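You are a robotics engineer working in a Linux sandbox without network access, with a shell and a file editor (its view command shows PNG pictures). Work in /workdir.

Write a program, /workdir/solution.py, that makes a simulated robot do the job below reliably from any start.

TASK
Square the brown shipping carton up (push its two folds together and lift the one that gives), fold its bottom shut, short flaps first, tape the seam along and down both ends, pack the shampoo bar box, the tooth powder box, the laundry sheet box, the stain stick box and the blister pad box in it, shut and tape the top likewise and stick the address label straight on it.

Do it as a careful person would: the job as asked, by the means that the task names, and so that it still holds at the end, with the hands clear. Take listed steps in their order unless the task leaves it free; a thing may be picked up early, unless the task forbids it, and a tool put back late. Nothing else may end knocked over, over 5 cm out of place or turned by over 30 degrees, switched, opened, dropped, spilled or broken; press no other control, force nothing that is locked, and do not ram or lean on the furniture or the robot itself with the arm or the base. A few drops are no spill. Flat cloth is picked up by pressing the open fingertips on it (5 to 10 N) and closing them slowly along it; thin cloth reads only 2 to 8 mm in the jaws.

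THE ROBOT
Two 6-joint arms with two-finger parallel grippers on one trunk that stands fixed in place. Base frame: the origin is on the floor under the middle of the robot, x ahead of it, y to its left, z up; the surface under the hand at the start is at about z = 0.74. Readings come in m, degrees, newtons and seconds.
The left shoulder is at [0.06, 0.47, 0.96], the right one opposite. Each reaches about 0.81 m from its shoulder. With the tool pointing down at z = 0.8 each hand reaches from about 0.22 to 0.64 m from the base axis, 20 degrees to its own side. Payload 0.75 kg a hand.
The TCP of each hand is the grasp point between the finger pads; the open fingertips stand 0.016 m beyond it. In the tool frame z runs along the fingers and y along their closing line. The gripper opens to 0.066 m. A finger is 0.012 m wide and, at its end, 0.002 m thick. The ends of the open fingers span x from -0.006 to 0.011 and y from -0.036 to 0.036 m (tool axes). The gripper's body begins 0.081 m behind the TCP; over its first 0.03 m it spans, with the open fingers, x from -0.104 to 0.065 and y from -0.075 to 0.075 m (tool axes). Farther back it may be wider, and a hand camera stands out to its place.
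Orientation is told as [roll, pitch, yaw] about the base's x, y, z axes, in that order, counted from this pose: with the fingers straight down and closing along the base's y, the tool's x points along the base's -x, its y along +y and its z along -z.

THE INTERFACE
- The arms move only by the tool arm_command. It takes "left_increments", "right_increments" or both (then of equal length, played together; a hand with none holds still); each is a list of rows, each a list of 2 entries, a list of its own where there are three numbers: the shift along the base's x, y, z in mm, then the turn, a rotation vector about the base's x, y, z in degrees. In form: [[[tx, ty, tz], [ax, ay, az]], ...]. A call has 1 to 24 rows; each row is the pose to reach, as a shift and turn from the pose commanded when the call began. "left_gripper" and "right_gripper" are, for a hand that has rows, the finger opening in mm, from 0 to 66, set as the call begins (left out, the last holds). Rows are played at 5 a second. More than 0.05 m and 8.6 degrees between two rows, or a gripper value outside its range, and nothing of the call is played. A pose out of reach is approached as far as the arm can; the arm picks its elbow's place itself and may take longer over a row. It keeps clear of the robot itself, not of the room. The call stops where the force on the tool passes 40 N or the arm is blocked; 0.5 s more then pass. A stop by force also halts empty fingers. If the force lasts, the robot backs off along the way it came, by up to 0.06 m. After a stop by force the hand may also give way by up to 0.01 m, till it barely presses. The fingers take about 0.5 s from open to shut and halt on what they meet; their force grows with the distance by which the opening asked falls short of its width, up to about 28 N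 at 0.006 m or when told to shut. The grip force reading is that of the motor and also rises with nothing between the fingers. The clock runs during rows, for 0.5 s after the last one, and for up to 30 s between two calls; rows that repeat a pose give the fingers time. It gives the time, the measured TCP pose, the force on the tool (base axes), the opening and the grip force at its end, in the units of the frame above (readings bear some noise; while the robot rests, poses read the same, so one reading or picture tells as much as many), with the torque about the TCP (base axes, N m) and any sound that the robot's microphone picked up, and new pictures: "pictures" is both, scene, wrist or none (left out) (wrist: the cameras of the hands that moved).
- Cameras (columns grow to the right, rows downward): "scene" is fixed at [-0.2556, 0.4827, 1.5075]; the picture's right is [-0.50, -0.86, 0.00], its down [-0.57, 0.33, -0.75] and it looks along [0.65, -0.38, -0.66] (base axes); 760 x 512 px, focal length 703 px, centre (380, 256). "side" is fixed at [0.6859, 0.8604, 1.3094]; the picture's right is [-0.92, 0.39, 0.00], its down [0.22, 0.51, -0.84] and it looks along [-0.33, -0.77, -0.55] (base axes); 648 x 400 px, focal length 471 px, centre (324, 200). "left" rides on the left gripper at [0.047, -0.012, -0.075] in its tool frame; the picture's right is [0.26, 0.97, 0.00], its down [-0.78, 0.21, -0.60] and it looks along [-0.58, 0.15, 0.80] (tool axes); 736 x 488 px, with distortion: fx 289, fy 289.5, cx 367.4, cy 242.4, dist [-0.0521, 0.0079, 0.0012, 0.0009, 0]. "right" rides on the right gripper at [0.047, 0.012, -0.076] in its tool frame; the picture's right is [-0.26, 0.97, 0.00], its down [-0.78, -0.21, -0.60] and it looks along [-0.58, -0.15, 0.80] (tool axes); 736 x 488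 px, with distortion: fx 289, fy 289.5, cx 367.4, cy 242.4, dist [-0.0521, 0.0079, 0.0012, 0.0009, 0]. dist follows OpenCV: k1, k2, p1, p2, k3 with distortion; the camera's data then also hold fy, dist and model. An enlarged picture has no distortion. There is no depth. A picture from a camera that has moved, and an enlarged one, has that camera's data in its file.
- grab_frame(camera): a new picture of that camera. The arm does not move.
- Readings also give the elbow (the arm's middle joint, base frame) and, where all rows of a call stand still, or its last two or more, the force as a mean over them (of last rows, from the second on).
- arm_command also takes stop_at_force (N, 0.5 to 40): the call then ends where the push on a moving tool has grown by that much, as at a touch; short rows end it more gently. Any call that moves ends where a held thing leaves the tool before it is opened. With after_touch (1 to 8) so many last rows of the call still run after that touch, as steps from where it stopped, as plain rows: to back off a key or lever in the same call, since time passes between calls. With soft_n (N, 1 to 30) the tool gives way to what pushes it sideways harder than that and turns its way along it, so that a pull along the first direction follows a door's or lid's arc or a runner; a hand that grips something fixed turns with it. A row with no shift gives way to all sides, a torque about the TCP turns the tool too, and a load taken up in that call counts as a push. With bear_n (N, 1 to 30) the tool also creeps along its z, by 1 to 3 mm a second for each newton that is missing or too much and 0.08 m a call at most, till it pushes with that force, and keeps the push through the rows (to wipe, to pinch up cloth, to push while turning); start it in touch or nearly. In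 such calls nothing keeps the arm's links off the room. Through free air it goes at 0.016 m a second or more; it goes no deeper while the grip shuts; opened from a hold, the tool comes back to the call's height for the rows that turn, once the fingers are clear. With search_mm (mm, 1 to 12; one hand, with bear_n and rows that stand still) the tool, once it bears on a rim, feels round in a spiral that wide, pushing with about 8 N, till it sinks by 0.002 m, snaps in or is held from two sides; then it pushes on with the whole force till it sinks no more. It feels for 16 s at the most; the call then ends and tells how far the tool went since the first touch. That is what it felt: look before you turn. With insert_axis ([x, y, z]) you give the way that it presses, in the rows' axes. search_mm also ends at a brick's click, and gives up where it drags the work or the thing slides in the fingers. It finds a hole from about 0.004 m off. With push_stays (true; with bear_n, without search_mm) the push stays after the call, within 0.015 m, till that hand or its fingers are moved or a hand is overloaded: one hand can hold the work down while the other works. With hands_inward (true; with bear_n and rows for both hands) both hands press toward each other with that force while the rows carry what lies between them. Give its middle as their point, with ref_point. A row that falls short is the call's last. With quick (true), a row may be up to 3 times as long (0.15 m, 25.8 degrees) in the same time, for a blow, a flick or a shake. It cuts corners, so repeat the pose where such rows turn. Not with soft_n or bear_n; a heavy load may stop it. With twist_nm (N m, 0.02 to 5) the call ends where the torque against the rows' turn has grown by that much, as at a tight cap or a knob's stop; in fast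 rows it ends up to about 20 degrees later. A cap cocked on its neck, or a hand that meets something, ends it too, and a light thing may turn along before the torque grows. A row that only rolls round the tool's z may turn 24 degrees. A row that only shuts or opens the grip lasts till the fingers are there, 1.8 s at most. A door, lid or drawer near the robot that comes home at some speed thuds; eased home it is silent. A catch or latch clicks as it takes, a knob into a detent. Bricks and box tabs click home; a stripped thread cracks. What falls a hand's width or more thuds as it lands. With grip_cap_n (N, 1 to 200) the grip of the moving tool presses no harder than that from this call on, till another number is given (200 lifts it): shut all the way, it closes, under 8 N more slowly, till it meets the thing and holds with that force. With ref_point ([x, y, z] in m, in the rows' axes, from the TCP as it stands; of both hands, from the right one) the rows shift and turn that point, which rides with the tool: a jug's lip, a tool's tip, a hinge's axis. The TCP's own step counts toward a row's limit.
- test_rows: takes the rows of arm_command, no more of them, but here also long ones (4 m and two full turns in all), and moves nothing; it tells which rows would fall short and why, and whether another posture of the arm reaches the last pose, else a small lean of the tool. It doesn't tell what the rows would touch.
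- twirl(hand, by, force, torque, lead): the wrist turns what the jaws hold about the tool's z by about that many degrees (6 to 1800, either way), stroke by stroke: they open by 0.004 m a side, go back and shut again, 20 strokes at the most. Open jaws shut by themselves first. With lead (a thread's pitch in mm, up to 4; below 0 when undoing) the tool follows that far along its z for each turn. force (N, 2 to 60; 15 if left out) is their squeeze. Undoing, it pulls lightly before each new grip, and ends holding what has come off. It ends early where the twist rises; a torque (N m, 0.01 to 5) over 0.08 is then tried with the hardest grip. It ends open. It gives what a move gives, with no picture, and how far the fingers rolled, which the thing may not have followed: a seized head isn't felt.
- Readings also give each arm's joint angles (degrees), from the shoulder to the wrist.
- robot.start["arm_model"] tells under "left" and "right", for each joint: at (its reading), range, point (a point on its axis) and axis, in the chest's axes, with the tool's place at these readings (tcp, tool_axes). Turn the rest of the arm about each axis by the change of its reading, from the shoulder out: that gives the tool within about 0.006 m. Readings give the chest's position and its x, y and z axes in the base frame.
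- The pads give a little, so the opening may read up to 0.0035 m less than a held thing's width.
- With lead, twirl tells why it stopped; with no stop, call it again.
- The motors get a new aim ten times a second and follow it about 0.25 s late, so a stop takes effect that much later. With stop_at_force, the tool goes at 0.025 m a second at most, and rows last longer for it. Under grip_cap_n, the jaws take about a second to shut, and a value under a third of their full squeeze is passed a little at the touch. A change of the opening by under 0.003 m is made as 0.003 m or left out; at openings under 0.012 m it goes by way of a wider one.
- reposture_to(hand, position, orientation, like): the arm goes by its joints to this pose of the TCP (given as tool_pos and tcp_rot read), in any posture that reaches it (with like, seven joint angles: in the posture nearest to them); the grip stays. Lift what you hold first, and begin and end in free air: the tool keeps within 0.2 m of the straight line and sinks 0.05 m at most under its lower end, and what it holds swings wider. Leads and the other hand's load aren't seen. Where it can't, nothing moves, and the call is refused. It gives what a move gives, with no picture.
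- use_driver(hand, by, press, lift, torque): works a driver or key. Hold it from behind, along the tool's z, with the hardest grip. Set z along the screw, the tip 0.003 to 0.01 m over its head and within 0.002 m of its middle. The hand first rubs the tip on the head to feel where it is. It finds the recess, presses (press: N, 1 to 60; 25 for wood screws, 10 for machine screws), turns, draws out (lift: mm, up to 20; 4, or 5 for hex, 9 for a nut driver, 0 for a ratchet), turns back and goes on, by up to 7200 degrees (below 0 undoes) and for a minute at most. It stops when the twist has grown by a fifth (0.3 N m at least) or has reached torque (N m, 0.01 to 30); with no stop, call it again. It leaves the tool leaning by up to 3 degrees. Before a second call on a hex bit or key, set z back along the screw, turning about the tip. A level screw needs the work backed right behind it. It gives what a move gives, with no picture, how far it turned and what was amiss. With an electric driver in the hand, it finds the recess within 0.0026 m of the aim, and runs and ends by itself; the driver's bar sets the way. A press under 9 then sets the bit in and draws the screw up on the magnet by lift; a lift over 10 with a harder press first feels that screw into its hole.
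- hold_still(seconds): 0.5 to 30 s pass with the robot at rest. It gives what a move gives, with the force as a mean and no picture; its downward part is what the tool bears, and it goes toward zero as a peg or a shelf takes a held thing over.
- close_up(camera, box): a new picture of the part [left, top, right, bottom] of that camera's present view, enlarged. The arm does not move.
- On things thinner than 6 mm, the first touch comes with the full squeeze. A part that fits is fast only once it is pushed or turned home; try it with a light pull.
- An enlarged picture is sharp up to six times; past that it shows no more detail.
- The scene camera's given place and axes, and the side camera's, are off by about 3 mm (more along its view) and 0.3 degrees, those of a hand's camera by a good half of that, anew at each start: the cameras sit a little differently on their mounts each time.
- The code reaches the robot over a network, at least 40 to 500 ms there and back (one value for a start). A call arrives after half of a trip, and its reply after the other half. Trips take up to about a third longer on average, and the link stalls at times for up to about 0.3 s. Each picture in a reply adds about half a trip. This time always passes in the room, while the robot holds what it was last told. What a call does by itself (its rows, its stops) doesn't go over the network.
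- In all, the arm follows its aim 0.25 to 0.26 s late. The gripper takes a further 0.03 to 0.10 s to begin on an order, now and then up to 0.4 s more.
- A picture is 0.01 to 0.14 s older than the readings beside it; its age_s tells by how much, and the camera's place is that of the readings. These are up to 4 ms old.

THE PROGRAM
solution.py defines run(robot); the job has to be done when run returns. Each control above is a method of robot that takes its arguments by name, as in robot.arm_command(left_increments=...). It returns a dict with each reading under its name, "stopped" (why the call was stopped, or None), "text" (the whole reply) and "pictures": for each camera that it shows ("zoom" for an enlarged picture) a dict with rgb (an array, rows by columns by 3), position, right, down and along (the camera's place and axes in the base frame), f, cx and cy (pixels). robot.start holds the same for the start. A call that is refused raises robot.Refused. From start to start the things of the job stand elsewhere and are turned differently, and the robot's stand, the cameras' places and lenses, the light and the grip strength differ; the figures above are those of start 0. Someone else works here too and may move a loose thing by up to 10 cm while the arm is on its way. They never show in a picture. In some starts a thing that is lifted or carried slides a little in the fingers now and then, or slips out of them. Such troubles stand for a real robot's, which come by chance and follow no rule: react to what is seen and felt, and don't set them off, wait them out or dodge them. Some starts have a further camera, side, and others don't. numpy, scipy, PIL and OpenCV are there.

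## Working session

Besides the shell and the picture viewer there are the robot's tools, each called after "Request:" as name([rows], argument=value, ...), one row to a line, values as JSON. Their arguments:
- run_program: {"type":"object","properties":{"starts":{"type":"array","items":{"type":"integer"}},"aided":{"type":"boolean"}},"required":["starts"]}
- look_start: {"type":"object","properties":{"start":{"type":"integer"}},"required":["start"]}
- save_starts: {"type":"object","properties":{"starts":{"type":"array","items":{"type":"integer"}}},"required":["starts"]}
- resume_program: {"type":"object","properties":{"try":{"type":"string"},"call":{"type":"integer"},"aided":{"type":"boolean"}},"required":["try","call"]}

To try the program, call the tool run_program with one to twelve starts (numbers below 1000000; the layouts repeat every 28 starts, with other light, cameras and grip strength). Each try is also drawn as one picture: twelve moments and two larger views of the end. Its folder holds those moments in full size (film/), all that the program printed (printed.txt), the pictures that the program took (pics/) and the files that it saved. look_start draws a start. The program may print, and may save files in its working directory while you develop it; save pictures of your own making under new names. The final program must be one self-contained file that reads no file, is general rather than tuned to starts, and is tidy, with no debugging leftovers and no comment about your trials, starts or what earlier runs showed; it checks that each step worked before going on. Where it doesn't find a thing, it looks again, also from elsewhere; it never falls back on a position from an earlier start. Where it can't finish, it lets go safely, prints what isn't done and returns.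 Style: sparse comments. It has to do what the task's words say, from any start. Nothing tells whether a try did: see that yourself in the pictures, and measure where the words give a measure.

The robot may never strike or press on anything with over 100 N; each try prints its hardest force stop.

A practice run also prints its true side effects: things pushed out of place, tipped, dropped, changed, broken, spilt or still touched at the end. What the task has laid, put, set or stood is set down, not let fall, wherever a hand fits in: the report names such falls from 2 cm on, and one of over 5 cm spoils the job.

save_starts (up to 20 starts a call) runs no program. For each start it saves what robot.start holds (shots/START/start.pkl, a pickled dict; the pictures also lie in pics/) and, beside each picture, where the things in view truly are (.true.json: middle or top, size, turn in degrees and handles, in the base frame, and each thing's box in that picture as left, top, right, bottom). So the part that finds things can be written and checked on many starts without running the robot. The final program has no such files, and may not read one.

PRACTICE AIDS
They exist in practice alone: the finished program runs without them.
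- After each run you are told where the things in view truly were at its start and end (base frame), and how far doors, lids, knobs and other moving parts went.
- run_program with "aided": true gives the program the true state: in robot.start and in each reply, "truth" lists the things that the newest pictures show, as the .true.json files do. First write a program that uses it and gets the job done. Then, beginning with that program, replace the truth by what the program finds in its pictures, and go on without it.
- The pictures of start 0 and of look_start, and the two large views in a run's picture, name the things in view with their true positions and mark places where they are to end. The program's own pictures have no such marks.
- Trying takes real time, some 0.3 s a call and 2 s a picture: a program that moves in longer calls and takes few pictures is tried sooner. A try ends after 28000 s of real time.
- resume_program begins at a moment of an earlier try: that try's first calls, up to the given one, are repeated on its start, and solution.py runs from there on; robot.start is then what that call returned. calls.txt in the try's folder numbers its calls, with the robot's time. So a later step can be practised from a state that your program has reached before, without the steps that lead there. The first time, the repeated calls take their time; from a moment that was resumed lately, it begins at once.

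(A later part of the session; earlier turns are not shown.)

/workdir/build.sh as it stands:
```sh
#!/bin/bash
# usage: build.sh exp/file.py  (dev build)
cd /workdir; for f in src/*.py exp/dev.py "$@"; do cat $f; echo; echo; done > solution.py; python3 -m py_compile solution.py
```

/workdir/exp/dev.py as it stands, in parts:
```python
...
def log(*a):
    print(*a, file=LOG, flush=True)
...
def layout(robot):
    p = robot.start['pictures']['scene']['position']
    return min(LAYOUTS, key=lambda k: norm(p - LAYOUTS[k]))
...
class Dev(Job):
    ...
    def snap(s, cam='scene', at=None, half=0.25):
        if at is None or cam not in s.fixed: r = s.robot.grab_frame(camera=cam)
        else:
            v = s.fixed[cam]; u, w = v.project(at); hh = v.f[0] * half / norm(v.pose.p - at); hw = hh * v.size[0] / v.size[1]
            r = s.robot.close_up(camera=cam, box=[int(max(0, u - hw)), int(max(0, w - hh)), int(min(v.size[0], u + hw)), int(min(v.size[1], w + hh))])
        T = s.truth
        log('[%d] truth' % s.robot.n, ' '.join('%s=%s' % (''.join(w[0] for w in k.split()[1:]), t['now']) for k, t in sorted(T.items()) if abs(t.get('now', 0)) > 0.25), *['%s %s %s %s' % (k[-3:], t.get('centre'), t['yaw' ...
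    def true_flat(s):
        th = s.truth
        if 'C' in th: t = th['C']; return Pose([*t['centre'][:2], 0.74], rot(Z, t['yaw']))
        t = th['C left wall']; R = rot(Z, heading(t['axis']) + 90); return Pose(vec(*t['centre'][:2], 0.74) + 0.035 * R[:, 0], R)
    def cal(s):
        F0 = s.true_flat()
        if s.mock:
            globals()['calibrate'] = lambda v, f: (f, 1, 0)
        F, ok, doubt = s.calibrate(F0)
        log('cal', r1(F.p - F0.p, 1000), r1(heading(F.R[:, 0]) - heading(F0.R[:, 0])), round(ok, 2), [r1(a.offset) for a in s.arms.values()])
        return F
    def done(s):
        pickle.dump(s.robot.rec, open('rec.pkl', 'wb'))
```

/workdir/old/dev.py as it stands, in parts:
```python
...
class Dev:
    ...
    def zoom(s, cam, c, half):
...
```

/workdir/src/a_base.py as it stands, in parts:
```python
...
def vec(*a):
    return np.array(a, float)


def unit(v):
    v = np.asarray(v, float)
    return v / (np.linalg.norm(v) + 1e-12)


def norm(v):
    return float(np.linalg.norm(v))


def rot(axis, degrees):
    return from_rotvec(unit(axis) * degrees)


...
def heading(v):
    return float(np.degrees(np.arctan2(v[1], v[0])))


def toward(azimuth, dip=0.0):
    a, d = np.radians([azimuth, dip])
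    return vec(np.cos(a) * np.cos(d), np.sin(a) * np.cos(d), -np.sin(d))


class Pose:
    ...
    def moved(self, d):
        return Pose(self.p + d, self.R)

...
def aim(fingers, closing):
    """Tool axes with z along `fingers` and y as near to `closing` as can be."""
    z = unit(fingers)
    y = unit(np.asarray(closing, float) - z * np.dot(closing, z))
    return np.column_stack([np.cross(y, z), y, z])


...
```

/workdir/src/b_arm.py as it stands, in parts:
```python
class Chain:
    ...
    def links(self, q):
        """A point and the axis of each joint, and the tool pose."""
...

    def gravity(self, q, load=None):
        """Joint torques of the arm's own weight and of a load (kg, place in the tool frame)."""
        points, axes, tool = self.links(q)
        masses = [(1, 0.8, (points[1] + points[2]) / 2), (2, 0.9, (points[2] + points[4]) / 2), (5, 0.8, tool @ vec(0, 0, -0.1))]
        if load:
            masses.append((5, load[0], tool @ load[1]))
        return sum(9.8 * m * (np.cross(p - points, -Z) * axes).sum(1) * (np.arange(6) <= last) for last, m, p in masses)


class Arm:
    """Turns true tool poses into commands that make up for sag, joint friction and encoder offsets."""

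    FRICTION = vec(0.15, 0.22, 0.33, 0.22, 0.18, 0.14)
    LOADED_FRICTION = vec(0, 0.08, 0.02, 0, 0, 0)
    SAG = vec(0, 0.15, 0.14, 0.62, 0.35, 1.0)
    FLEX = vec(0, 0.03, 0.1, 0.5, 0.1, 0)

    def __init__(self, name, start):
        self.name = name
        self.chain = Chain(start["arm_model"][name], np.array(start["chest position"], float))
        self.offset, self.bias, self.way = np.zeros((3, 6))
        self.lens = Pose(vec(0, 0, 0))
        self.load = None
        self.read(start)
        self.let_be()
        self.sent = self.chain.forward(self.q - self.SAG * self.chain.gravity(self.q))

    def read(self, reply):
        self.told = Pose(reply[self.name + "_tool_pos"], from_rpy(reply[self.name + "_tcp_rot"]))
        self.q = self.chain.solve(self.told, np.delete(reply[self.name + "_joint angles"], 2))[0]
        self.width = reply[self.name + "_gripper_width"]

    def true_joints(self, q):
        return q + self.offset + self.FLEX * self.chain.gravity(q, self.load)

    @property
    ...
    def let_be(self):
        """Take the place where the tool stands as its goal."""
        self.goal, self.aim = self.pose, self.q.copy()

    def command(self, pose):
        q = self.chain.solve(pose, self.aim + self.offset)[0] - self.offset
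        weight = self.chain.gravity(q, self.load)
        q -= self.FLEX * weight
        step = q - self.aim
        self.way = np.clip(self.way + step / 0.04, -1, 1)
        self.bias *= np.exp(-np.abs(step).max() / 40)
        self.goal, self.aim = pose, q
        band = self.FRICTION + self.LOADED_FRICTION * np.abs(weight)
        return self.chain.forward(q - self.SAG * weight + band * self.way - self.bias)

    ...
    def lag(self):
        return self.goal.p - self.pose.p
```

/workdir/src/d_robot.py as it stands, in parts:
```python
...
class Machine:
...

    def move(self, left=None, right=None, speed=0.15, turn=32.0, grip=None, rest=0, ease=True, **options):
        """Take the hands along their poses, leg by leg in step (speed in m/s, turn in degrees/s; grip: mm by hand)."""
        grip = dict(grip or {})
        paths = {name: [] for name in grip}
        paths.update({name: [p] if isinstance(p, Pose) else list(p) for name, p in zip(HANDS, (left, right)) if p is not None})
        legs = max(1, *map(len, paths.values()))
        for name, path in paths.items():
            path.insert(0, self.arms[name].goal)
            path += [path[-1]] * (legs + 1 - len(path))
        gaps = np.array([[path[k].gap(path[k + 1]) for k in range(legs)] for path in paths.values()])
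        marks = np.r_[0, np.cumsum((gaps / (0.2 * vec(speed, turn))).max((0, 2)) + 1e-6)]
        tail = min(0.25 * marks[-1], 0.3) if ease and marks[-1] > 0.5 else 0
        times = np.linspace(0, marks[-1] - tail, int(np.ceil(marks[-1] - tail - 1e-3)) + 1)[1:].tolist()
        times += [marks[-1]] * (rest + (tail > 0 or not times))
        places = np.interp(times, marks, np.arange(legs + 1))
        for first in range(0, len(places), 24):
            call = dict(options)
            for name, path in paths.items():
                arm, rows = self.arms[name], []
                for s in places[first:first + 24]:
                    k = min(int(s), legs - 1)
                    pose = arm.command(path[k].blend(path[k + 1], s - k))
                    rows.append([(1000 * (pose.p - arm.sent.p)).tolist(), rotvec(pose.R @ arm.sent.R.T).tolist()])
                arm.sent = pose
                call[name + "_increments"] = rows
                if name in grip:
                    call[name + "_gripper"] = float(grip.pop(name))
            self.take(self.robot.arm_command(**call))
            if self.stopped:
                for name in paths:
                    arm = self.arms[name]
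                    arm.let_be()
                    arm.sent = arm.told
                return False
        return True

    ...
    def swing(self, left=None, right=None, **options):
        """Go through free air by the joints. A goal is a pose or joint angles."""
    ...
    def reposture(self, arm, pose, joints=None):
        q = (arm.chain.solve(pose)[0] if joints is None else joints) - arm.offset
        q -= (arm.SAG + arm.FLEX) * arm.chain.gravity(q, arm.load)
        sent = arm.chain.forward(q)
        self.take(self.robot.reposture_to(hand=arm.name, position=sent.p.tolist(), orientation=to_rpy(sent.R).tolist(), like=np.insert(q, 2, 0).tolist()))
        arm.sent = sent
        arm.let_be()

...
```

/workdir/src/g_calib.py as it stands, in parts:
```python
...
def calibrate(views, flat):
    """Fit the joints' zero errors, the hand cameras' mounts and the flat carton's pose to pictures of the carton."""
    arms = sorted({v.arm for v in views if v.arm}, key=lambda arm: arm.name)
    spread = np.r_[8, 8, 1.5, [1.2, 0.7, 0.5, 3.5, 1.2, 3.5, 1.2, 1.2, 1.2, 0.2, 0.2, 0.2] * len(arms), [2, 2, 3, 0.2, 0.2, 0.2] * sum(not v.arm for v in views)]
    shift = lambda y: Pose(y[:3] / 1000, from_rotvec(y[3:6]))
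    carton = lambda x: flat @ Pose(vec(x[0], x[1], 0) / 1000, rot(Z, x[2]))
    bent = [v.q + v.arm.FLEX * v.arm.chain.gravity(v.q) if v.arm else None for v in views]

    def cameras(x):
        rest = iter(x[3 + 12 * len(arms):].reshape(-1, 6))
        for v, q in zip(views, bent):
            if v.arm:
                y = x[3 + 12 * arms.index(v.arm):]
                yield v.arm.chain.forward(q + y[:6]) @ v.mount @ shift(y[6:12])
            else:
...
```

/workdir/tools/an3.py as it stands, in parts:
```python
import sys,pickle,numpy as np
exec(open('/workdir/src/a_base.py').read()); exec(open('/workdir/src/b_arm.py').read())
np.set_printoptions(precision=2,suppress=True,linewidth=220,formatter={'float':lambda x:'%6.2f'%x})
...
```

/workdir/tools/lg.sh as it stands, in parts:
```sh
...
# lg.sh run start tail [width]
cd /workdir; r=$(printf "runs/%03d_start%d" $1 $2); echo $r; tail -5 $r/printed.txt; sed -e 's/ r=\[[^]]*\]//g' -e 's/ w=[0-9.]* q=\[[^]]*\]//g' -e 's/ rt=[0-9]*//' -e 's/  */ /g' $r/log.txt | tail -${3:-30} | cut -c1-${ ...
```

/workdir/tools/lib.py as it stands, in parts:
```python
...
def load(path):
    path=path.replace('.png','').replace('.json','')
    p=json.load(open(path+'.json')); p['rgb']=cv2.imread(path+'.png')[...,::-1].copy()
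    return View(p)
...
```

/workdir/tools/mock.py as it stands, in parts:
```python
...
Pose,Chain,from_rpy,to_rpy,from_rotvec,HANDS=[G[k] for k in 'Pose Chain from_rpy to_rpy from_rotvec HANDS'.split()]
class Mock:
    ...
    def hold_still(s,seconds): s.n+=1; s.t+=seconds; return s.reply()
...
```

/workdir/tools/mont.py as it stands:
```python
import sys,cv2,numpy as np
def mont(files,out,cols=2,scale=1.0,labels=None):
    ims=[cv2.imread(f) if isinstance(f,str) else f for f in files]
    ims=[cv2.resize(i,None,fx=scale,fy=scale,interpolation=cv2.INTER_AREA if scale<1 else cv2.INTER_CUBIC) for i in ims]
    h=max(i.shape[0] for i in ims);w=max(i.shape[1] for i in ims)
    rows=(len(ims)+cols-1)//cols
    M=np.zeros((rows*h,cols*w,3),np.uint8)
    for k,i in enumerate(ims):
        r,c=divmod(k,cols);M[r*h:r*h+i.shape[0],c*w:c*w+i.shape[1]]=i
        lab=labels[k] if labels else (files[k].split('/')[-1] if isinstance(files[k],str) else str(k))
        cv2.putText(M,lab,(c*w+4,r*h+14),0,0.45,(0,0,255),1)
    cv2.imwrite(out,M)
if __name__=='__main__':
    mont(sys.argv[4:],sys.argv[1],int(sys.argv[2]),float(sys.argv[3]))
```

```bash
cd /workdir && python3 - <<'E'
import re
p='src/b_arm.py'; s=open(p).read()
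s=s.replace('''    def gravity(self, q, load=None):
        """Joint torques of the arm's own weight and of a load (kg, place in the tool frame)."""
        points, axes, tool = self.links(q)
        masses = [(1, 0.8, (points[1] + points[2]) / 2), (2, 0.9, (points[2] + points[4]) / 2), (5, 0.8, tool @ vec(0, 0, -0.1))]
        if load:
            masses.append((5, load[0], tool @ load[1]))
        return sum(9.8 * m * (np.cross(p - points, -Z) * axes).sum(1) * (np.arange(6) <= last) for last, m, p in masses)
''','''    def torques(self, q, loads=()):
        """Joint torques of the arm's own weight and of loads (force, place in the tool frame)."""
        points, axes, tool = self.links(q)
        forces = [(1, -7.8 * Z, (points[1] + points[2]) / 2), (2, -8.8 * Z, (points[2] + points[4]) / 2), (5, -7.8 * Z, tool @ vec(0, 0, -0.1))]
        forces += [(5, f, tool @ p) for f, p in loads]
        return sum((np.cross(p - points, f) * axes).sum(1) * (np.arange(6) <= last) for last, f, p in forces)
''')
s=s.replace("SAG = vec(0, 0.15","SAG = vec(0.85, 0.15")
s=s.replace("        self.load = None\n","        self.load, self.push, self.point = [], vec(0, 0, 0), vec(0, 0, 0.016)\n")
s=s.replace("self.SAG * self.chain.gravity(self.q))","self.SAG * self.strain(self.q))")
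s=s.replace('''    def true_joints(self, q):
        return q + self.offset + self.FLEX * self.chain.gravity(q, self.load)
''','''    def strain(self, q):
        return self.chain.torques(q, self.load + [(-self.push, self.point)])

    def true_joints(self, q):
        return q + self.offset + self.FLEX * self.strain(q)
''')
s=s.replace("weight = self.chain.gravity(q, self.load)","weight = self.strain(q)")
open(p,'w').write(s)
p='src/d_robot.py'; s=open(p).read()
s=s.replace("grip=None, rest=0, ease=True, **options):","grip=None, push=None, rest=0, ease=True, **options):")
s=s.replace("(speed in m/s, turn in degrees/s; grip: mm by hand).","(m/s, degrees/s). By hand: grip in mm, push in N at the end.")
s=s.replace("        paths = {name: [] for name in grip}\n","        push = {name: (self.arms[name].push, np.zeros(3) + force) for name, force in (push or {}).items()}\n        paths = {name: [] for name in [*grip, *push]}\n")
s=s.replace("        tail = min(","        marks *= max([1] + [norm(b - a) / 3 / marks[-1] for a, b in push.values()])\n        tail = min(")
s=s.replace("                    pose = arm.command(","                    if name in push:\n                        arm.push = push[name][0] + (push[name][1] - push[name][0]) * np.interp(s, np.arange(legs + 1), marks) / marks[-1]\n                    pose = arm.command(")
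s=s.replace("                    arm.let_be()\n                    arm.sent = arm.told","                    arm.push = vec(0, 0, 0)\n                    arm.let_be()\n                    arm.sent = arm.told")
s=s.replace("arm.chain.gravity(q, arm.load)","arm.strain(q)")
open(p,'w').write(s)
p='src/g_calib.py'; s=open(p).read()
s=s.replace("v.arm.chain.gravity(v.q)","v.arm.chain.torques(v.q)")
open(p,'w').write(s)
E
grep -n "gravity" -r src tools/t_cal.py tools/mock.py
cat > exp/e7.py <<'E'
def tip_at(p,R,y=0,x=0.0025): return Pose(p-R@vec(x,y,0.016),R)
def opening(d,F,mode,top):
    L,Rt=d.left,d.right; e,a=F.R[:,0],F.R[:,1]
    def tool(dirn,dip,closing,xside):
        R=aim(toward(heading(dirn),dip),closing)
        return R if R[:,0]@xside>0 else R@rot(Z,180)
    look=lambda: d.snap('scene',F@vec(0.05,0,0.07),0.22)
    def left(s,h,dip=74): return tip_at(F@vec(-0.12+s,0,h),tool(e,dip,a,e),0,-0.004)
    w=0.066
    def right(p,dip,w=0.066):
        if mode=='edge': return tip_at(p,tool(-e,dip,a,e),0,-0.004)
        R=tool(-e,dip,Z,-a); return tip_at(p,R,-np.sign(R[2,1])*w/2,0.0)
    corner=lambda th,s=0: F@vec(0.12+s+0.17*np.cos(np.radians(th)),0,0.17*np.sin(np.radians(th)))
    d0=78 if mode=='edge' else 72
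    R0=lambda s,h: right(corner(0,s)+h*Z,d0)
    d.swing(left(-0.025,0.1),R0(0.014,0.1))
    d.move(left(-0.025,0.012),R0(0.014,0.014),speed=0.1)
    d.move(left(-0.025,-0.006),R0(0.014,-0.004),speed=0.02,tag='touch')
    dl=-0.006-L.lag[2]; dr=-0.004-Rt.lag[2]; log('dz',dl,dr)
    d.move(left(-0.025,dl+0.004),R0(0.014,dr+0.004),speed=0.03)
    d.move(left(-0.003,dl+0.001),R0(0.0,dr+0.002),speed=0.03,tag='in'); look()
    d.move(push={'left':10*e,'right':-10*e},tag='push'); look()
    def path(t0,t1,s0,s1,dl0,dl1,dr0,dr1):
        ks=np.linspace(0,1,5)[1:]; mix=lambda x,y,k: x+(y-x)*k
        return [left(mix(s0,s1,k)-0.003-0.012*(74-mix(dl0,dl1,k))/22*0.4,dl+0.001,mix(dl0,dl1,k)) for k in ks],[right(corner(mix(t0,t1,k),mix(s0,s1,k))+(dr+0.002-0.008*mix(t0,t1,k)/90)*Z+0.003*mix(t0,t1,k)/90*e,mix(dr0,dr1,k)) for k in ks]
    diag=lambda th: unit(corner(th)-F@vec(-0.12,0,0))
    pp=lambda th,f: {'left':f*diag(th)*vec(1,1,0),'right':-f*diag(th)}
    d.move(*path(0,22,0,0,74,74,d0,d0-5),speed=0.05,push=pp(22,9),tag='22'); look()
    d.move(*path(22,45,0,0.04,74,70,d0-5,60),speed=0.05,push=pp(45,3),tag='45'); look()
    d.move(*path(45,70,0.04,0.08,70,58,60,55),speed=0.05,push=pp(70,2),tag='70'); look()
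    d.move(*path(70,88,0.08,0.1,58,52,55,52),speed=0.05,push=pp(88,2),tag='88'); look()
    if mode=='edge':
        d.move(*path(88,94,0.1,0.1,52,52,52,52),speed=0.05,tag='94'); look()
        d.move(*path(94,60,0.1,0.1,52,52,52,52),speed=0.05,push=pp(60,0),tag='60'); look()
        d.move(right=Rt.goal.moved(0.03*e-0.01*Z),speed=0.04,tag='off'); look()
        d.move(right=Rt.goal.moved(0.03*e+0.02*Z),speed=0.04,tag='off'); look()
        d.move(right=Rt.goal.moved(0.01*e+0.06*Z),speed=0.04,tag='off'); look()
        d.robot.hold_still(seconds=3); d.snap('side',F.p,0.25)
        return
    w=0.018
    hold=lambda th: right(corner(th,0.1)+(dr-0.006)*Z+0.003*e,52,w)
    d.move(right=hold(88),grip={'right':w*1000},tag='close',rest=2); look()
    d.move(right=hold(88).moved(-0.003*Z),push={'right':-2*e-7*Z},tag='press'); look()
    d.move(left=L.goal.moved(-0.03*e+0.01*Z),push={'left':0},speed=0.04,tag='left off'); look()
    d.move(left=L.goal.moved(-0.10*e+0.12*Z),speed=0.1)
    for t0,t1,f in ((88,105,6),(105,top,3),(top,110,2),(110,90,1)):
        d.move(right=[hold(t).moved(-0.003*Z) for t in np.linspace(t0,t1,5)[1:]],push={'right':-f*0.3*e-f*Z},speed=0.05,tag='%d'%t1); look()
    d.move(right=Rt.goal.moved(0.03*e+0.03*Z),push={'right':0},speed=0.04,tag='off'); look()
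    d.move(right=Rt.goal.moved(0.03*e+0.05*Z),speed=0.08,tag='off'); look()
    d.robot.hold_still(seconds=3); d.snap('side',F.p,0.25)
def run(robot):
    d=Dev(robot); n=layout(robot); log(time.strftime('%H:%M:%S'),n)
    try:
        d.F0=d.true_flat(); F=d.cal()
        opening(d,F,*{22:('edge',0),5:('v',135),2:('v',120),26:('v',145)}[n])
    finally: d.done()
E
./build.sh exp/e7.py; python3 tools/mock.py 22 5 2 26
```

```text
start 22 calls 42 t 54
start 5 calls 51 t 62
start 2 calls 51 t 60
start 26 calls 51 t 63
```

```bash
cd /workdir && python3 - <<'E'
p='exp/e7.py'; s=open(p).read()
s=s.replace("def path(t0,t1,s0,s1,dl0,dl1,dr0,dr1):","def path(t0,t1,s0,s1,dl0,dl1,dr0,dr1,w0=66,w1=66):")
s=s.replace("*e,mix(dr0,dr1,k)) for k in ks]","*e,mix(dr0,dr1,k),mix(w0,w1,min(1,2*k))/1000) for k in ks]")
s=s.replace("    d.move(*path(22,45,0,0.04,74,70,d0-5,60),","    gr=lambda w: None if mode=='edge' else {'right':w}\n    d.move(*path(22,45,0,0.04,74,70,d0-5,60,66,52),grip=gr(52),")
s=s.replace("70,58,60,55),","70,58,60,55,52,38),grip=gr(38),").replace("58,52,55,52),","58,52,55,52,38,26),grip=gr(26),")
open(p,'w').write(s)
E
./build.sh exp/e7.py; python3 tools/mock.py 22 5
```

```text
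start 22 calls 42 t 54
start 5 calls 51 t 62
```

Request:
run_program(starts=[22,5,2,26], aided=true)

```text
start 22: the program ran to its end; ended at 65 s after 42 calls; force stops 4, the hardest at 48 N; side effects: none; picture: runs/015_start22/film.png
truly, at the start (base frame, m): brown shipping carton middle [0.402, 0.041, 0.742], turned -86.0 degrees; shampoo bar box middle [0.338, 0.303, 0.757], turned 49.0 degrees; brown shipping carton inside top [0.358, 0.038, 0.828], turned -86.0 degrees; tooth powder box middle [0.333, 0.446, 0.758], turned 85.0 degrees; laundry sheet box middle [0.433, 0.28, 0.755], turned -88.0 degrees; stain stick box middle [0.668, 0.173, 0.756], turned 108.0 degrees; blister pad box middle [0.568, 0.31, 0.753], turned -175.0 degrees; address label middle [0.563, -0.48, 0.815], turned -90.0 degrees; brown shipping carton back bottom flap middle [0.319, -0.134, 0.752], turned to 0.0 degrees (shut 90.0, open 0.0); brown shipping carton front bottom flap middle [0.309, 0.035, 0.742], turned to 0.0 degrees (shut 90.0, open 0.0); brown shipping carton right bottom flap middle [0.326, -0.169, 0.745], turned to -0.0 degrees (shut 90.0, open 0.0); brown shipping carton left bottom flap middle [0.31, 0.07, 0.749], turned to 0.0 degrees (shut 90.0, open 0.0); brown shipping carton back wall middle [0.413, -0.128, 0.752], turned to 178.0 degrees (shut 90.0, open 0.0); brown shipping carton left wall middle [0.4, 0.076, 0.749], turned to 2.0 degrees (shut 90.0, open 0.0); brown shipping carton right wall middle [0.415, -0.164, 0.745], turned to 2.0 degrees (shut 90.0, open 0.0); brown shipping carton left top flap middle [0.49, 0.082, 0.749], turned to 0.0 degrees (shut 90.0, open 0.0)
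truly, at the end (base frame, m): brown shipping carton middle [0.438, 0.004, 0.742], turned -86.0 degrees; shampoo bar box middle [0.338, 0.303, 0.757], turned 49.0 degrees; brown shipping carton inside top [0.393, 0.001, 0.829], turned -86.0 degrees; tooth powder box middle [0.333, 0.446, 0.758], turned 85.0 degrees; laundry sheet box middle [0.433, 0.28, 0.755], turned -88.0 degrees; stain stick box middle [0.668, 0.173, 0.756], turned 108.0 degrees; blister pad box middle [0.568, 0.31, 0.753], turned -175.0 degrees; address label middle [0.563, -0.48, 0.815], turned -90.0 degrees; brown shipping carton left wall middle [0.435, 0.039, 0.749], turned to 2.0 degrees (shut 90.0, open 0.0); brown shipping carton left top flap middle [0.525, 0.045, 0.748], turned to 0.3 degrees (shut 90.0, open 0.0); brown shipping carton left bottom flap middle [0.346, 0.034, 0.748], turned to 0.3 degrees (shut 90.0, open 0.0); brown shipping carton front top flap middle [0.531, 0.01, 0.742], turned to 0.1 degrees (shut 90.0, open 0.0); brown shipping carton front bottom flap middle [0.344, -0.002, 0.742], turned to -0.0 degrees (shut 90.0, open 0.0); red tape gun middle [0.469, -0.351, 0.769], turned 7.0 degrees; brown shipping carton back wall middle [0.449, -0.165, 0.752], turned to 178.0 degrees (shut 90.0, open 0.0); brown shipping carton right wall middle [0.451, -0.2, 0.745], turned to 2.0 degrees (shut 90.0, open 0.0)
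truly, parts that move: brown shipping carton back bottom flap turns from 90 (shut) to 0 (open) degrees: 0 at the start, 0 to 0 on the way, 0 at the end; brown shipping carton front bottom flap turns from 90 (shut) to 0 (open) degrees: 0 at the start, 0 to 0 on the way, -0 at the end; brown shipping carton right bottom flap turns from 90 (shut) to 0 (open) degrees: -0 at the start, -0 to -0 on the way, -0 at the end; brown shipping carton left bottom flap turns from 90 (shut) to 0 (open) degrees: 0 at the start, 0 to 0.3 on the way, 0.3 at the end; brown shipping carton back wall turns from 90 (shut) to 0 (open) degrees: 178 at the start, 177.9 to 178 on the way, 178 at the end; brown shipping carton left wall turns from 90 (shut) to 0 (open) degrees: 2 at the start, 2 to 2.1 on the way, 2 at the end; brown shipping carton right wall turns from 90 (shut) to 0 (open) degrees: 2 at the start, 2 to 2.1 on the way, 2 at the end; brown shipping carton left top flap turns from 90 (shut) to 0 (open) degrees: 0 at the start, 0 to 0.3 on the way, 0.3 at the end

start 5: the program ran to its end; ended at 68 s after 51 calls; force stops 0; side effects: wj carton right is still touched; picture: runs/015_start5/film.png
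truly, at the start (base frame, m): brown shipping carton middle [0.361, 0.037, 0.742], turned -93.0 degrees; shampoo bar box middle [0.392, 0.432, 0.757], turned -22.0 degrees; brown shipping carton inside top [0.316, 0.04, 0.828], turned -93.0 degrees; tooth powder box middle [0.272, 0.453, 0.758], turned 14.0 degrees; laundry sheet box middle [0.365, 0.311, 0.755], turned 123.0 degrees; stain stick box middle [0.636, 0.083, 0.756], turned 31.0 degrees; blister pad box middle [0.552, 0.203, 0.753], turned -8.0 degrees; address label middle [0.627, -0.489, 0.815], turned -102.0 degrees; brown shipping carton left wall middle [0.363, 0.072, 0.749], turned to 2.0 degrees (shut 90.0, open 0.0); brown shipping carton left top flap middle [0.452, 0.067, 0.749], turned to 0.0 degrees (shut 90.0, open 0.0); brown shipping carton left bottom flap middle [0.273, 0.077, 0.749], turned to 0.0 degrees (shut 90.0, open 0.0); brown shipping carton back bottom flap middle [0.257, -0.127, 0.752], turned to 0.0 degrees (shut 90.0, open 0.0); brown shipping carton back wall middle [0.351, -0.132, 0.752], turned to 178.0 degrees (shut 90.0, open 0.0); brown shipping carton front top flap middle [0.454, 0.032, 0.742], turned to 0.0 degrees (shut 90.0, open 0.0); brown shipping carton front bottom flap middle [0.267, 0.043, 0.742], turned to 0.0 degrees (shut 90.0, open 0.0); brown shipping carton back top flap middle [0.444, -0.138, 0.752], turned to 0.0 degrees (shut 90.0, open 0.0)
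truly, at the end (base frame, m): brown shipping carton middle [0.355, -0.057, 0.818], turned -91.0 degrees; shampoo bar box middle [0.392, 0.432, 0.757], turned -22.0 degrees; brown shipping carton inside top [0.312, 0.0, 0.885], turned -91.0 degrees; tooth powder box middle [0.272, 0.453, 0.758], turned 14.0 degrees; laundry sheet box middle [0.365, 0.311, 0.755], turned 123.0 degrees; stain stick box middle [0.636, 0.083, 0.756], turned 31.0 degrees; blister pad box middle [0.564, 0.226, 0.753], turned -38.0 degrees; address label middle [0.627, -0.489, 0.815], turned -102.0 degrees; brown shipping carton right wall middle [0.353, -0.212, 0.952], turned to 2.0 degrees (shut 90.0, open 0.0); brown shipping carton back wall middle [0.353, -0.18, 0.935], turned to 178.0 degrees (shut 90.0, open 0.0); brown shipping carton right bottom flap middle [0.263, -0.21, 0.952], turned to -0.0 degrees (shut 90.0, open 0.0); brown shipping carton right top flap middle [0.443, -0.213, 0.952], turned to -0.0 degrees (shut 90.0, open 0.0); brown shipping carton back bottom flap middle [0.259, -0.179, 0.935], turned to 0.0 degrees (shut 90.0, open 0.0); brown shipping carton back top flap middle [0.447, -0.182, 0.935], turned to 0.0 degrees (shut 90.0, open 0.0); red tape gun middle [0.405, -0.329, 0.769], turned 10.0 degrees; brown shipping carton left wall middle [0.356, -0.025, 0.801], turned to 2.0 degrees (shut 90.0, open 0.0)
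truly, parts that move: brown shipping carton left wall turns from 90 (shut) to 0 (open) degrees: 2 at the start, 2 to 2.1 on the way, 2 at the end; brown shipping carton left top flap turns from 90 (shut) to 0 (open) degrees: 0 at the start, 0 to 0 on the way, 0 at the end; brown shipping carton left bottom flap turns from 90 (shut) to 0 (open) degrees: 0 at the start, 0 to 0 on the way, 0 at the end; brown shipping carton back bottom flap turns from 90 (shut) to 0 (open) degrees: 0 at the start, 0 to 0 on the way, 0 at the end; brown shipping carton back wall turns from 90 (shut) to 0 (open) degrees: 178 at the start, 177.9 to 178 on the way, 178 at the end; brown shipping carton front top flap turns from 90 (shut) to 0 (open) degrees: 0 at the start, 0 to 0 on the way, 0 at the end; brown shipping carton front bottom flap turns from 90 (shut) to 0 (open) degrees: 0 at the start, 0 to 0 on the way, 0 at the end; brown shipping carton back top flap turns from 90 (shut) to 0 (open) degrees: 0 at the start, 0 to 0 on the way, 0 at the end

start 2: the program ran to its end; ended at 65 s after 51 calls; force stops 1, the hardest at 40 N; side effects: wj carton right is still touched; picture: runs/015_start2/film.png
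truly, at the start (base frame, m): brown shipping carton middle [0.353, 0.094, 0.742], turned -91.0 degrees; shampoo bar box middle [0.271, 0.509, 0.757], turned 117.0 degrees; brown shipping carton inside top [0.308, 0.095, 0.828], turned -91.0 degrees; tooth powder box middle [0.446, 0.499, 0.758], turned -16.0 degrees; laundry sheet box middle [0.392, 0.304, 0.755], turned -120.0 degrees; stain stick box middle [0.576, 0.132, 0.756], turned -32.0 degrees; blister pad box middle [0.544, 0.397, 0.753], turned -84.0 degrees; address label middle [0.475, -0.442, 0.815], turned -114.0 degrees; brown shipping carton back bottom flap middle [0.256, -0.073, 0.752], turned to 0.0 degrees (shut 90.0, open 0.0); brown shipping carton front bottom flap middle [0.259, 0.096, 0.742], turned to 0.0 degrees (shut 90.0, open 0.0); brown shipping carton back wall middle [0.349, -0.075, 0.752], turned to 178.0 degrees (shut 90.0, open 0.0); brown shipping carton left bottom flap middle [0.264, 0.131, 0.749], turned to 0.0 degrees (shut 90.0, open 0.0); brown shipping carton left wall middle [0.354, 0.13, 0.749], turned to 2.0 degrees (shut 90.0, open 0.0); brown shipping carton back top flap middle [0.443, -0.077, 0.752], turned to 0.0 degrees (shut 90.0, open 0.0); brown shipping carton front top flap middle [0.447, 0.092, 0.742], turned to 0.0 degrees (shut 90.0, open 0.0); brown shipping carton left top flap middle [0.444, 0.128, 0.749], turned to 0.0 degrees (shut 90.0, open 0.0)
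truly, at the end (base frame, m): brown shipping carton middle [0.347, 0.012, 0.823], turned -87.0 degrees; shampoo bar box middle [0.271, 0.509, 0.757], turned 117.0 degrees; brown shipping carton inside top [0.3, 0.069, 0.886], turned -87.0 degrees; tooth powder box middle [0.446, 0.499, 0.758], turned -16.0 degrees; laundry sheet box middle [0.39, 0.307, 0.755], turned -122.0 degrees; stain stick box middle [0.576, 0.132, 0.756], turned -32.0 degrees; blister pad box middle [0.544, 0.397, 0.753], turned -84.0 degrees; address label middle [0.475, -0.442, 0.815], turned -114.0 degrees; brown shipping carton right wall middle [0.356, -0.136, 0.964], turned to 2.0 degrees (shut 90.0, open 0.0); brown shipping carton back wall middle [0.354, -0.105, 0.945], turned to 178.0 degrees (shut 90.0, open 0.0); brown shipping carton right bottom flap middle [0.266, -0.141, 0.964], turned to -0.0 degrees (shut 90.0, open 0.0); brown shipping carton right top flap middle [0.446, -0.131, 0.964], turned to -0.0 degrees (shut 90.0, open 0.0); brown shipping carton back bottom flap middle [0.26, -0.111, 0.945], turned to 0.0 degrees (shut 90.0, open 0.0); brown shipping carton back top flap middle [0.448, -0.1, 0.945], turned to 0.0 degrees (shut 90.0, open 0.0); brown shipping carton left wall middle [0.346, 0.043, 0.804], turned to 2.0 degrees (shut 90.0, open 0.0); brown shipping carton left top flap middle [0.435, 0.048, 0.804], turned to -0.6 degrees (shut 90.0, open 0.0)
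truly, parts that move: brown shipping carton back bottom flap turns from 90 (shut) to 0 (open) degrees: 0 at the start, 0 to 0 on the way, 0 at the end; brown shipping carton front bottom flap turns from 90 (shut) to 0 (open) degrees: 0 at the start, 0 to 0 on the way, -0 at the end; brown shipping carton back wall turns from 90 (shut) to 0 (open) degrees: 178 at the start, 177.9 to 178 on the way, 178 at the end; brown shipping carton left bottom flap turns from 90 (shut) to 0 (open) degrees: 0 at the start, 0 to 0 on the way, 0 at the end; brown shipping carton left wall turns from 90 (shut) to 0 (open) degrees: 2 at the start, 2 to 2.1 on the way, 2 at the end; brown shipping carton back top flap turns from 90 (shut) to 0 (open) degrees: 0 at the start, 0 to 0 on the way, 0 at the end; brown shipping carton front top flap turns from 90 (shut) to 0 (open) degrees: 0 at the start, 0 to 1 on the way, 1 at the end; brown shipping carton left top flap turns from 90 (shut) to 0 (open) degrees: 0 at the start, -0.6 to 0 on the way, -0.6 at the end

start 26: the program ran to its end; ended at 80 s after 51 calls; force stops 1, the hardest at 40 N; side effects: none; picture: runs/015_start26/film.png
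truly, at the start (base frame, m): brown shipping carton middle [0.423, 0.145, 0.742], turned -96.0 degrees; shampoo bar box middle [0.499, 0.537, 0.757], turned -27.0 degrees; brown shipping carton inside top [0.379, 0.15, 0.828], turned -96.0 degrees; tooth powder box middle [0.386, 0.497, 0.758], turned 83.0 degrees; laundry sheet box middle [0.302, 0.346, 0.755], turned -26.0 degrees; stain stick box middle [0.45, 0.38, 0.756], turned -91.0 degrees; blister pad box middle [0.564, 0.408, 0.753], turned 50.0 degrees; address label middle [0.647, -0.303, 0.815], turned -75.0 degrees; brown shipping carton back bottom flap middle [0.312, -0.014, 0.752], turned to 0.0 degrees (shut 90.0, open 0.0); brown shipping carton right bottom flap middle [0.313, -0.049, 0.745], turned to -0.0 degrees (shut 90.0, open 0.0); brown shipping carton back wall middle [0.406, -0.024, 0.752], turned to 178.0 degrees (shut 90.0, open 0.0); brown shipping carton front bottom flap middle [0.33, 0.155, 0.742], turned to 0.0 degrees (shut 90.0, open 0.0); brown shipping carton left bottom flap middle [0.337, 0.189, 0.749], turned to 0.0 degrees (shut 90.0, open 0.0); brown shipping carton left wall middle [0.427, 0.18, 0.749], turned to 2.0 degrees (shut 90.0, open 0.0); brown shipping carton back top flap middle [0.499, -0.033, 0.752], turned to 0.0 degrees (shut 90.0, open 0.0); brown shipping carton front top flap middle [0.516, 0.136, 0.742], turned to 0.0 degrees (shut 90.0, open 0.0)
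truly, at the end (base frame, m): brown shipping carton middle [0.423, 0.145, 0.742], turned -96.0 degrees; shampoo bar box middle [0.499, 0.537, 0.757], turned -27.0 degrees; brown shipping carton inside top [0.379, 0.15, 0.828], turned -96.0 degrees; tooth powder box middle [0.386, 0.497, 0.758], turned 83.0 degrees; laundry sheet box middle [0.302, 0.346, 0.755], turned -26.0 degrees; stain stick box middle [0.45, 0.38, 0.756], turned -91.0 degrees; blister pad box middle [0.564, 0.408, 0.753], turned 50.0 degrees; address label middle [0.647, -0.303, 0.815], turned -75.0 degrees; brown shipping carton left wall middle [0.427, 0.18, 0.749], turned to 2.0 degrees (shut 90.0, open 0.0); brown shipping carton left top flap middle [0.516, 0.171, 0.749], turned to 0.0 degrees (shut 90.0, open 0.0); brown shipping carton left bottom flap middle [0.337, 0.189, 0.749], turned to 0.0 degrees (shut 90.0, open 0.0); brown shipping carton front top flap middle [0.516, 0.136, 0.742], turned to 0.0 degrees (shut 90.0, open 0.0); brown shipping carton front bottom flap middle [0.33, 0.155, 0.742], turned to 0.0 degrees (shut 90.0, open 0.0); red tape gun middle [0.396, -0.263, 0.769], turned -3.0 degrees; brown shipping carton right wall middle [0.402, -0.059, 0.745], turned to 2.0 degrees (shut 90.0, open 0.0); brown shipping carton back wall middle [0.406, -0.024, 0.752], turned to 178.0 degrees (shut 90.0, open 0.0)
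truly, parts that move: brown shipping carton back bottom flap turns from 90 (shut) to 0 (open) degrees: 0 at the start, 0 to 0 on the way, 0 at the end; brown shipping carton right bottom flap turns from 90 (shut) to 0 (open) degrees: -0 at the start, -0 to -0 on the way, -0 at the end; brown shipping carton back wall turns from 90 (shut) to 0 (open) degrees: 178 at the start, 178 to 178 on the way, 178 at the end; brown shipping carton front bottom flap turns from 90 (shut) to 0 (open) degrees: 0 at the start, 0 to 0 on the way, 0 at the end; brown shipping carton left bottom flap turns from 90 (shut) to 0 (open) degrees: 0 at the start, 0 to 0 on the way, 0 at the end; brown shipping carton left wall turns from 90 (shut) to 0 (open) degrees: 2 at the start, 2 to 2 on the way, 2 at the end; brown shipping carton back top flap turns from 90 (shut) to 0 (open) degrees: 0 at the start, 0 to 0 on the way, 0 at the end; brown shipping carton front top flap turns from 90 (shut) to 0 (open) degrees: 0 at the start, 0 to 0 on the way, 0 at the end
```

```bash
cd /workdir && sed -i "s/sed -e 's\/ r=/sed -e 's\/ gun .*\/\/' -e 's\/stopped in row \\\\([0-9]* (.\\\\).*measured one\/STOP \\\\1\/' -e 's\/ r=/" tools/lg.sh; cat tools/lg.sh; for s in 22 5 2 26; do grep '^cal' runs/015_start$s/log.txt; tools/lg.sh 15 $s 100 | sed -n 8,25p; done
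```

```text
#!/bin/bash
# lg.sh run start tail [width]
cd /workdir; r=$(printf "runs/%03d_start%d" $1 $2); echo $r; tail -5 $r/printed.txt; sed -e 's/ gun .*//' -e 's/stopped in row \([0-9]* (.\).*measured one/STOP \1/' -e 's/ r=\[[^]]*\]//g' -e 's/ w=[0-9.]* q=\[[^]]*\]//g' -e 's/ rt=[0-9]*//' -e 's/  */ /g' $r/log.txt | tail -${3:-30} | cut -c1-${4:-200}
cal [1.8, 2.6, 0.0] -0.3 0.93 [[1.1, -0.3, 0.1, -2.8, -1.7, 1.7], [-0.0, -0.5, -0.4, 0.9, -0.8, 5.3]]
[15] t=29.4 | l [395 189 855] d=[0.0 0.2 -1.6] F=[8 -4 -2] | r [424 -267 853] d=[0.8 0.0 -2.1] F=[9 4 -2]
[16] t=31.3 | l [394 188 767] d=[-0.7 -0.8 -1.5] F=[1 0 3] | r [422 -262 768] d=[-1.5 4.6 -0.6] F=[0 1 5]
[17] touch t=33.2 | l [394 188 757] d=[-0.5 -0.6 6.1] F=[-14 12 25] | r [423 -262 760] d=[-0.5 5.0 8.9] F=[-16 -8 30]
dz 0.00010714299568471107 0.004926864545209967
[18] t=34.6 | l [395 188 759] d=[0.2 -0.5 -1.8] F=[6 -4 -6] | r [423 -263 762] d=[-1.1 3.5 -2.1] F=[7 4 -6]
[19] in t=36.3 | l [398 171 757] d=[2.2 4.5 -0.4] F=[-6 7 7] | r [425 -257 760] d=[2.3 -4.0 -1.7] F=[-8 -6 6]
[20] truth bw=178.0 lw=2.0 rw=2.0 C [0.404, 0.038, 0.742] -86.0 0
[21] push t=38.5 
[22] truth bw=178.0 lw=2.0 rw=2.0 C [0.404, 0.038, 0.742] -86.0 0
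[23] 22 t=41.0 | l [398 173 756] d=[2.4 6.1 -1.6] F=[-3 16 2] | r [426 -253 819] d=[3.6 -10.5 -4.2] F=[0 -15 -4]
[24] truth bw=178.0 lw=2.0 rw=2.0 C [0.405, 0.039, 0.759] -86.0 8
[25] 45 t=43.2 | l [411 154 757] d=[12.4 25.0 -0.8] F=[-13 28 21] | r [429 -261 872] d=[6.7 -12.3 -2.7] F=[8 -7 -1]
[26] truth bw=177.9 lw=2.1 rw=2.1 C [0.414, 0.024, 0.776] -87.0 16
[27] 70 t=44.8 STOP 3 (l | l [413 150 757] d=[-0.0 -0.0 -0.0] F=[-2 1 4] | r [432 -262 884] d=[-0.0 -0.0 -0.0] F=[2 1 3]
[28] truth bw=177.9 lw=2.1 rw=2.1 C [0.416, 0.02, 0.778] -87.0 18
[29] 88 t=47.5 STOP 8 (l | l [432 126 766] d=[-0.0 -0.0 -0.0] F=[0 0 0] | r [445 -264 920] d=[-0.0 -0.0 -0.0] F=[2 -1 3]
[30] truth bw=178.0 lw=2.0 rw=2.0 C [0.43, 0.009, 0.789] -87.0 23
[31] 94 t=50.2 STOP 8 (l | l [440 118 770] d=[-0.0 -0.0 -0.0] F=[-1 0 2] | r [458 -263 924] d=[-0.0 -0.0 -0.0] F=[1 -1 -1]
cal [-1.1, -1.5, 0.0] -0.4 0.9 [[-0.3, -0.5, -0.2, 2.4, -0.8, 1.9], [-2.0, -1.1, 0.3, 5.0, 0.8, 2.2]]
[15] t=25.6 | l [368 181 855] d=[-0.5 0.4 -1.5] F=[7 -5 -1] | r [345 -241 863] d=[0.7 0.3 -2.9] F=[6 5 -2]
[16] t=27.4 | l [368 181 767] d=[-0.8 0.6 -1.9] F=[1 0 3] | r [344 -241 777] d=[-0.1 0.4 -2.5] F=[1 0 3]
[17] touch t=29.2 | l [369 182 757] d=[0.4 1.0 6.3] F=[-16 15 25] | r [345 -241 768] d=[1.4 0.2 6.1] F=[-9 -10 32]
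dz 0.00027305538457567634 0.0021417687422232747
[18] t=30.7 | l [369 182 758] d=[0.2 1.7 -2.6] F=[4 -3 -6] | r [342 -242 768] d=[-1.9 -0.8 -3.6] F=[1 2 -6]
[19] in t=32.3 | l [371 166 757] d=[4.0 7.5 -0.6] F=[-8 10 8] | r [346 -234 767] d=[1.1 -6.3 -2.1] F=[-10 -11 12]
[20] truth bw=178.0 lw=2.0 rw=2.0 C [0.361, 0.036, 0.742] -93.0 0
[21] push t=34.2 
[22] truth bw=178.0 lw=2.0 rw=2.0 C [0.362, 0.033, 0.742] -93.0 0
[23] 22 t=36.6 | l [371 165 756] d=[4.0 5.7 -1.6] F=[2 13 -1] | r [347 -225 828] d=[1.6 -7.1 -5.8] F=[-2 -14 -4]
[24] truth bw=178.0 lw=2.0 rw=2.0 C [0.363, 0.034, 0.759] -93.0 8
[25] 45 t=38.9 | l [367 123 756] d=[2.1 2.1 -1.7] F=[-3 9 2] | r [344 -231 883] d=[-0.4 0.1 -3.7] F=[-2 -3 -5]
[26] truth bw=177.9 lw=2.1 rw=2.1 C [0.358, -0.004, 0.785] -92.0 21
[27] 70 t=41.0 STOP 4 (r | l [366 94 755] d=[-0.0 -0.0 -0.0] F=[-1 0 1] | r [345 -220 915] d=[-0.0 -0.0 -0.0] F=[1 -1 -1]
[28] truth bw=178.0 lw=2.0 rw=2.0 C [0.362, -0.026, 0.801] -93.0 30
[29] 88 t=42.7 STOP 4 (r | l [373 81 762] d=[-0.0 -0.0 -0.0] F=[1 1 0] | r [360 -203 939] d=[-0.0 -0.0 -0.0] F=[4 1 0]
[30] truth bw=178.0 lw=2.0 rw=2.0 C [0.371, -0.024, 0.809] -91.0 34
[31] close t=44.4 | r [359 -202 939] d=[13.1 -6.0 14.4] F=[1 -8 15]
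cal [1.7, 0.7, 0.0] -0.4 0.96 [[-1.0, -0.4, 0.3, 3.1, -1.9, 1.7], [1.5, -0.4, -0.2, -3.4, -0.8, 2.0]]
[15] t=24.1 | l [357 240 855] d=[-0.9 -0.1 -1.1] F=[7 -4 -2] | r [348 -183 861] d=[0.4 -0.4 -4.7] F=[7 5 -3]
[16] t=25.9 | l [357 239 769] d=[-1.0 -1.5 0.7] F=[0 -1 7] | r [346 -182 775] d=[-1.8 0.7 -4.8] F=[2 1 4]
[17] touch t=27.7 | l [358 240 756] d=[-0.1 -0.6 5.6] F=[-8 10 26] | r [349 -183 768] d=[1.0 -0.6 6.4] F=[-9 -12 34]
dz -0.0003759815241387524 0.0024053090608596762
[18] t=28.9 | l [358 241 759] d=[-0.5 0.6 -0.9] F=[4 -2 -6] | r [347 -184 768] d=[-1.2 -1.2 -3.6] F=[3 2 -7]
[19] in t=30.5 | l [358 220 757] d=[0.1 1.7 -0.6] F=[-5 5 5] | r [349 -178 768] d=[0.8 -9.1 -2.1] F=[-11 -16 17]
[20] truth bw=178.0 lw=2.0 rw=2.0 C [0.352, 0.089, 0.742] -90.0 0
[21] push t=32.2 
[22] truth bw=178.0 lw=2.0 rw=2.0 C [0.356, 0.089, 0.742] -90.0 0
[23] 22 t=34.5 | l [362 224 756] d=[3.8 6.2 -1.5] F=[1 14 2] | r [351 -170 825] d=[2.4 -10.8 -8.4] F=[-1 -18 -4]
[24] truth bw=178.0 lw=2.0 rw=2.0 C [0.357, 0.093, 0.759] -90.0 8
[25] 45 t=36.3 STOP 6 (l | l [365 212 756] d=[-0.0 -0.0 -0.0] F=[2 -3 -1] | r [349 -174 859] d=[-0.0 -0.0 -0.0] F=[-2 -2 1]
[26] truth bw=177.9 lw=2.1 rw=2.1 C [0.357, 0.083, 0.771] -91.0 14
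[27] 70 t=38.6 | l [363 151 763] d=[6.8 4.9 6.2] F=[-5 7 7] | r [354 -158 925] d=[5.9 1.1 3.5] F=[-1 -4 -3]
[28] truth bw=178.0 ltf=-0.6 lw=2.0 rw=2.0 C [0.359, 0.041, 0.802] -89.0 30
[29] 88 t=40.4 STOP 4 (r | l [371 142 763] d=[-0.0 -0.0 -0.0] F=[1 1 3] | r [367 -141 937] d=[-0.0 -0.0 -0.0] F=[2 0 0]
[30] truth bw=178.0 ltf=-0.6 lw=2.0 rw=2.0 C [0.369, 0.038, 0.81] -88.0 35
[31] close t=42.4 | r [364 -138 942] d=[14.8 -1.2 17.6] F=[2 -4 8]
cal [-2.5, -5.7, 0.0] -0.0 0.92 [[-0.2, -0.5, -0.4, 3.2, -0.8, 1.6], [-0.9, -0.9, 0.5, 1.4, 1.1, -0.3]]
[15] t=28.2 | l [436 285 856] d=[-0.2 0.6 -0.3] F=[5 -2 -3] | r [391 -137 861] d=[0.0 -0.4 -3.9] F=[7 7 -2]
[16] t=30.5 STOP 6 (r | l [433 284 768] d=[-0.0 -0.0 -0.0] F=[4 -2 -3] | r [386 -120 794] d=[-0.0 -0.0 -0.0] F=[4 4 -3]
[17] touch t=33.5 | l [441 282 761] d=[5.0 -1.8 10.1] F=[-4 0 3] | r [396 -132 776] d=[4.3 4.6 15.0] F=[2 0 4]
dz 0.004120373419494566 0.01098253869821442
[18] t=35.1 | l [440 283 773] d=[4.5 -1.0 8.9] F=[6 -2 -5] | r [396 -134 792] d=[4.2 2.5 12.0] F=[0 0 -6]
[19] in t=36.9 | l [438 260 771] d=[4.4 -2.4 9.6] F=[-5 2 3] | r [398 -118 793] d=[4.9 4.9 14.9] F=[-6 -5 2]
[20] truth bw=178.0 lw=2.0 rw=2.0 C [0.423, 0.145, 0.742] -96.0 0
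[21] push t=39.1 
[22] truth bw=178.0 lw=2.0 rw=2.0 C [0.423, 0.145, 0.742] -96.0 0
[23] 22 t=42.0 | l [428 238 771] d=[-5.0 -24.4 9.8] F=[-2 0 1] | r [385 -91 859] d=[-8.8 22.1 16.6] F=[1 1 -5]
[24] truth bw=178.0 lw=2.0 rw=2.0 C [0.423, 0.145, 0.742] -96.0 0
[25] 45 t=44.6 | l [432 215 772] d=[2.2 -9.4 10.6] F=[-5 3 2] | r [393 -117 909] d=[0.9 9.4 13.4] F=[5 5 -3]
[26] truth bw=178.0 lw=2.0 rw=2.0 C [0.423, 0.145, 0.742] -96.0 0
[27] 70 t=46.9 | l [429 184 771] d=[2.9 -6.2 10.2] F=[-2 0 3] | r [397 -106 946] d=[2.9 7.6 15.3] F=[2 1 -4]
[28] truth bw=178.0 lw=2.0 rw=2.0 C [0.423, 0.145, 0.742] -96.0 0
[29] 88 t=49.0 | l [427 167 770] d=[2.6 -6.4 9.9] F=[-5 2 3] | r [399 -80 950] d=[2.7 7.9 14.4] F=[-6 -6 1]
[30] truth bw=178.0 lw=2.0 rw=2.0 C [0.423, 0.145, 0.742] -96.0 0
[31] close t=50.8 | r [398 -83 946] d=[1.8 7.8 12.8] F=[8 5 -2]
```

```bash
cd /workdir && python3 - <<'E'
import sys,glob; sys.path.insert(0,'tools')
from mont import *
f=[]
for s in (22,5,2,26): f+=sorted(glob.glob(f'runs/015_start{s}/pics/*zoom.png'))[1:5]
mont(f,'view/m.png',4,0.45)
E
```

```text
(no output)
```

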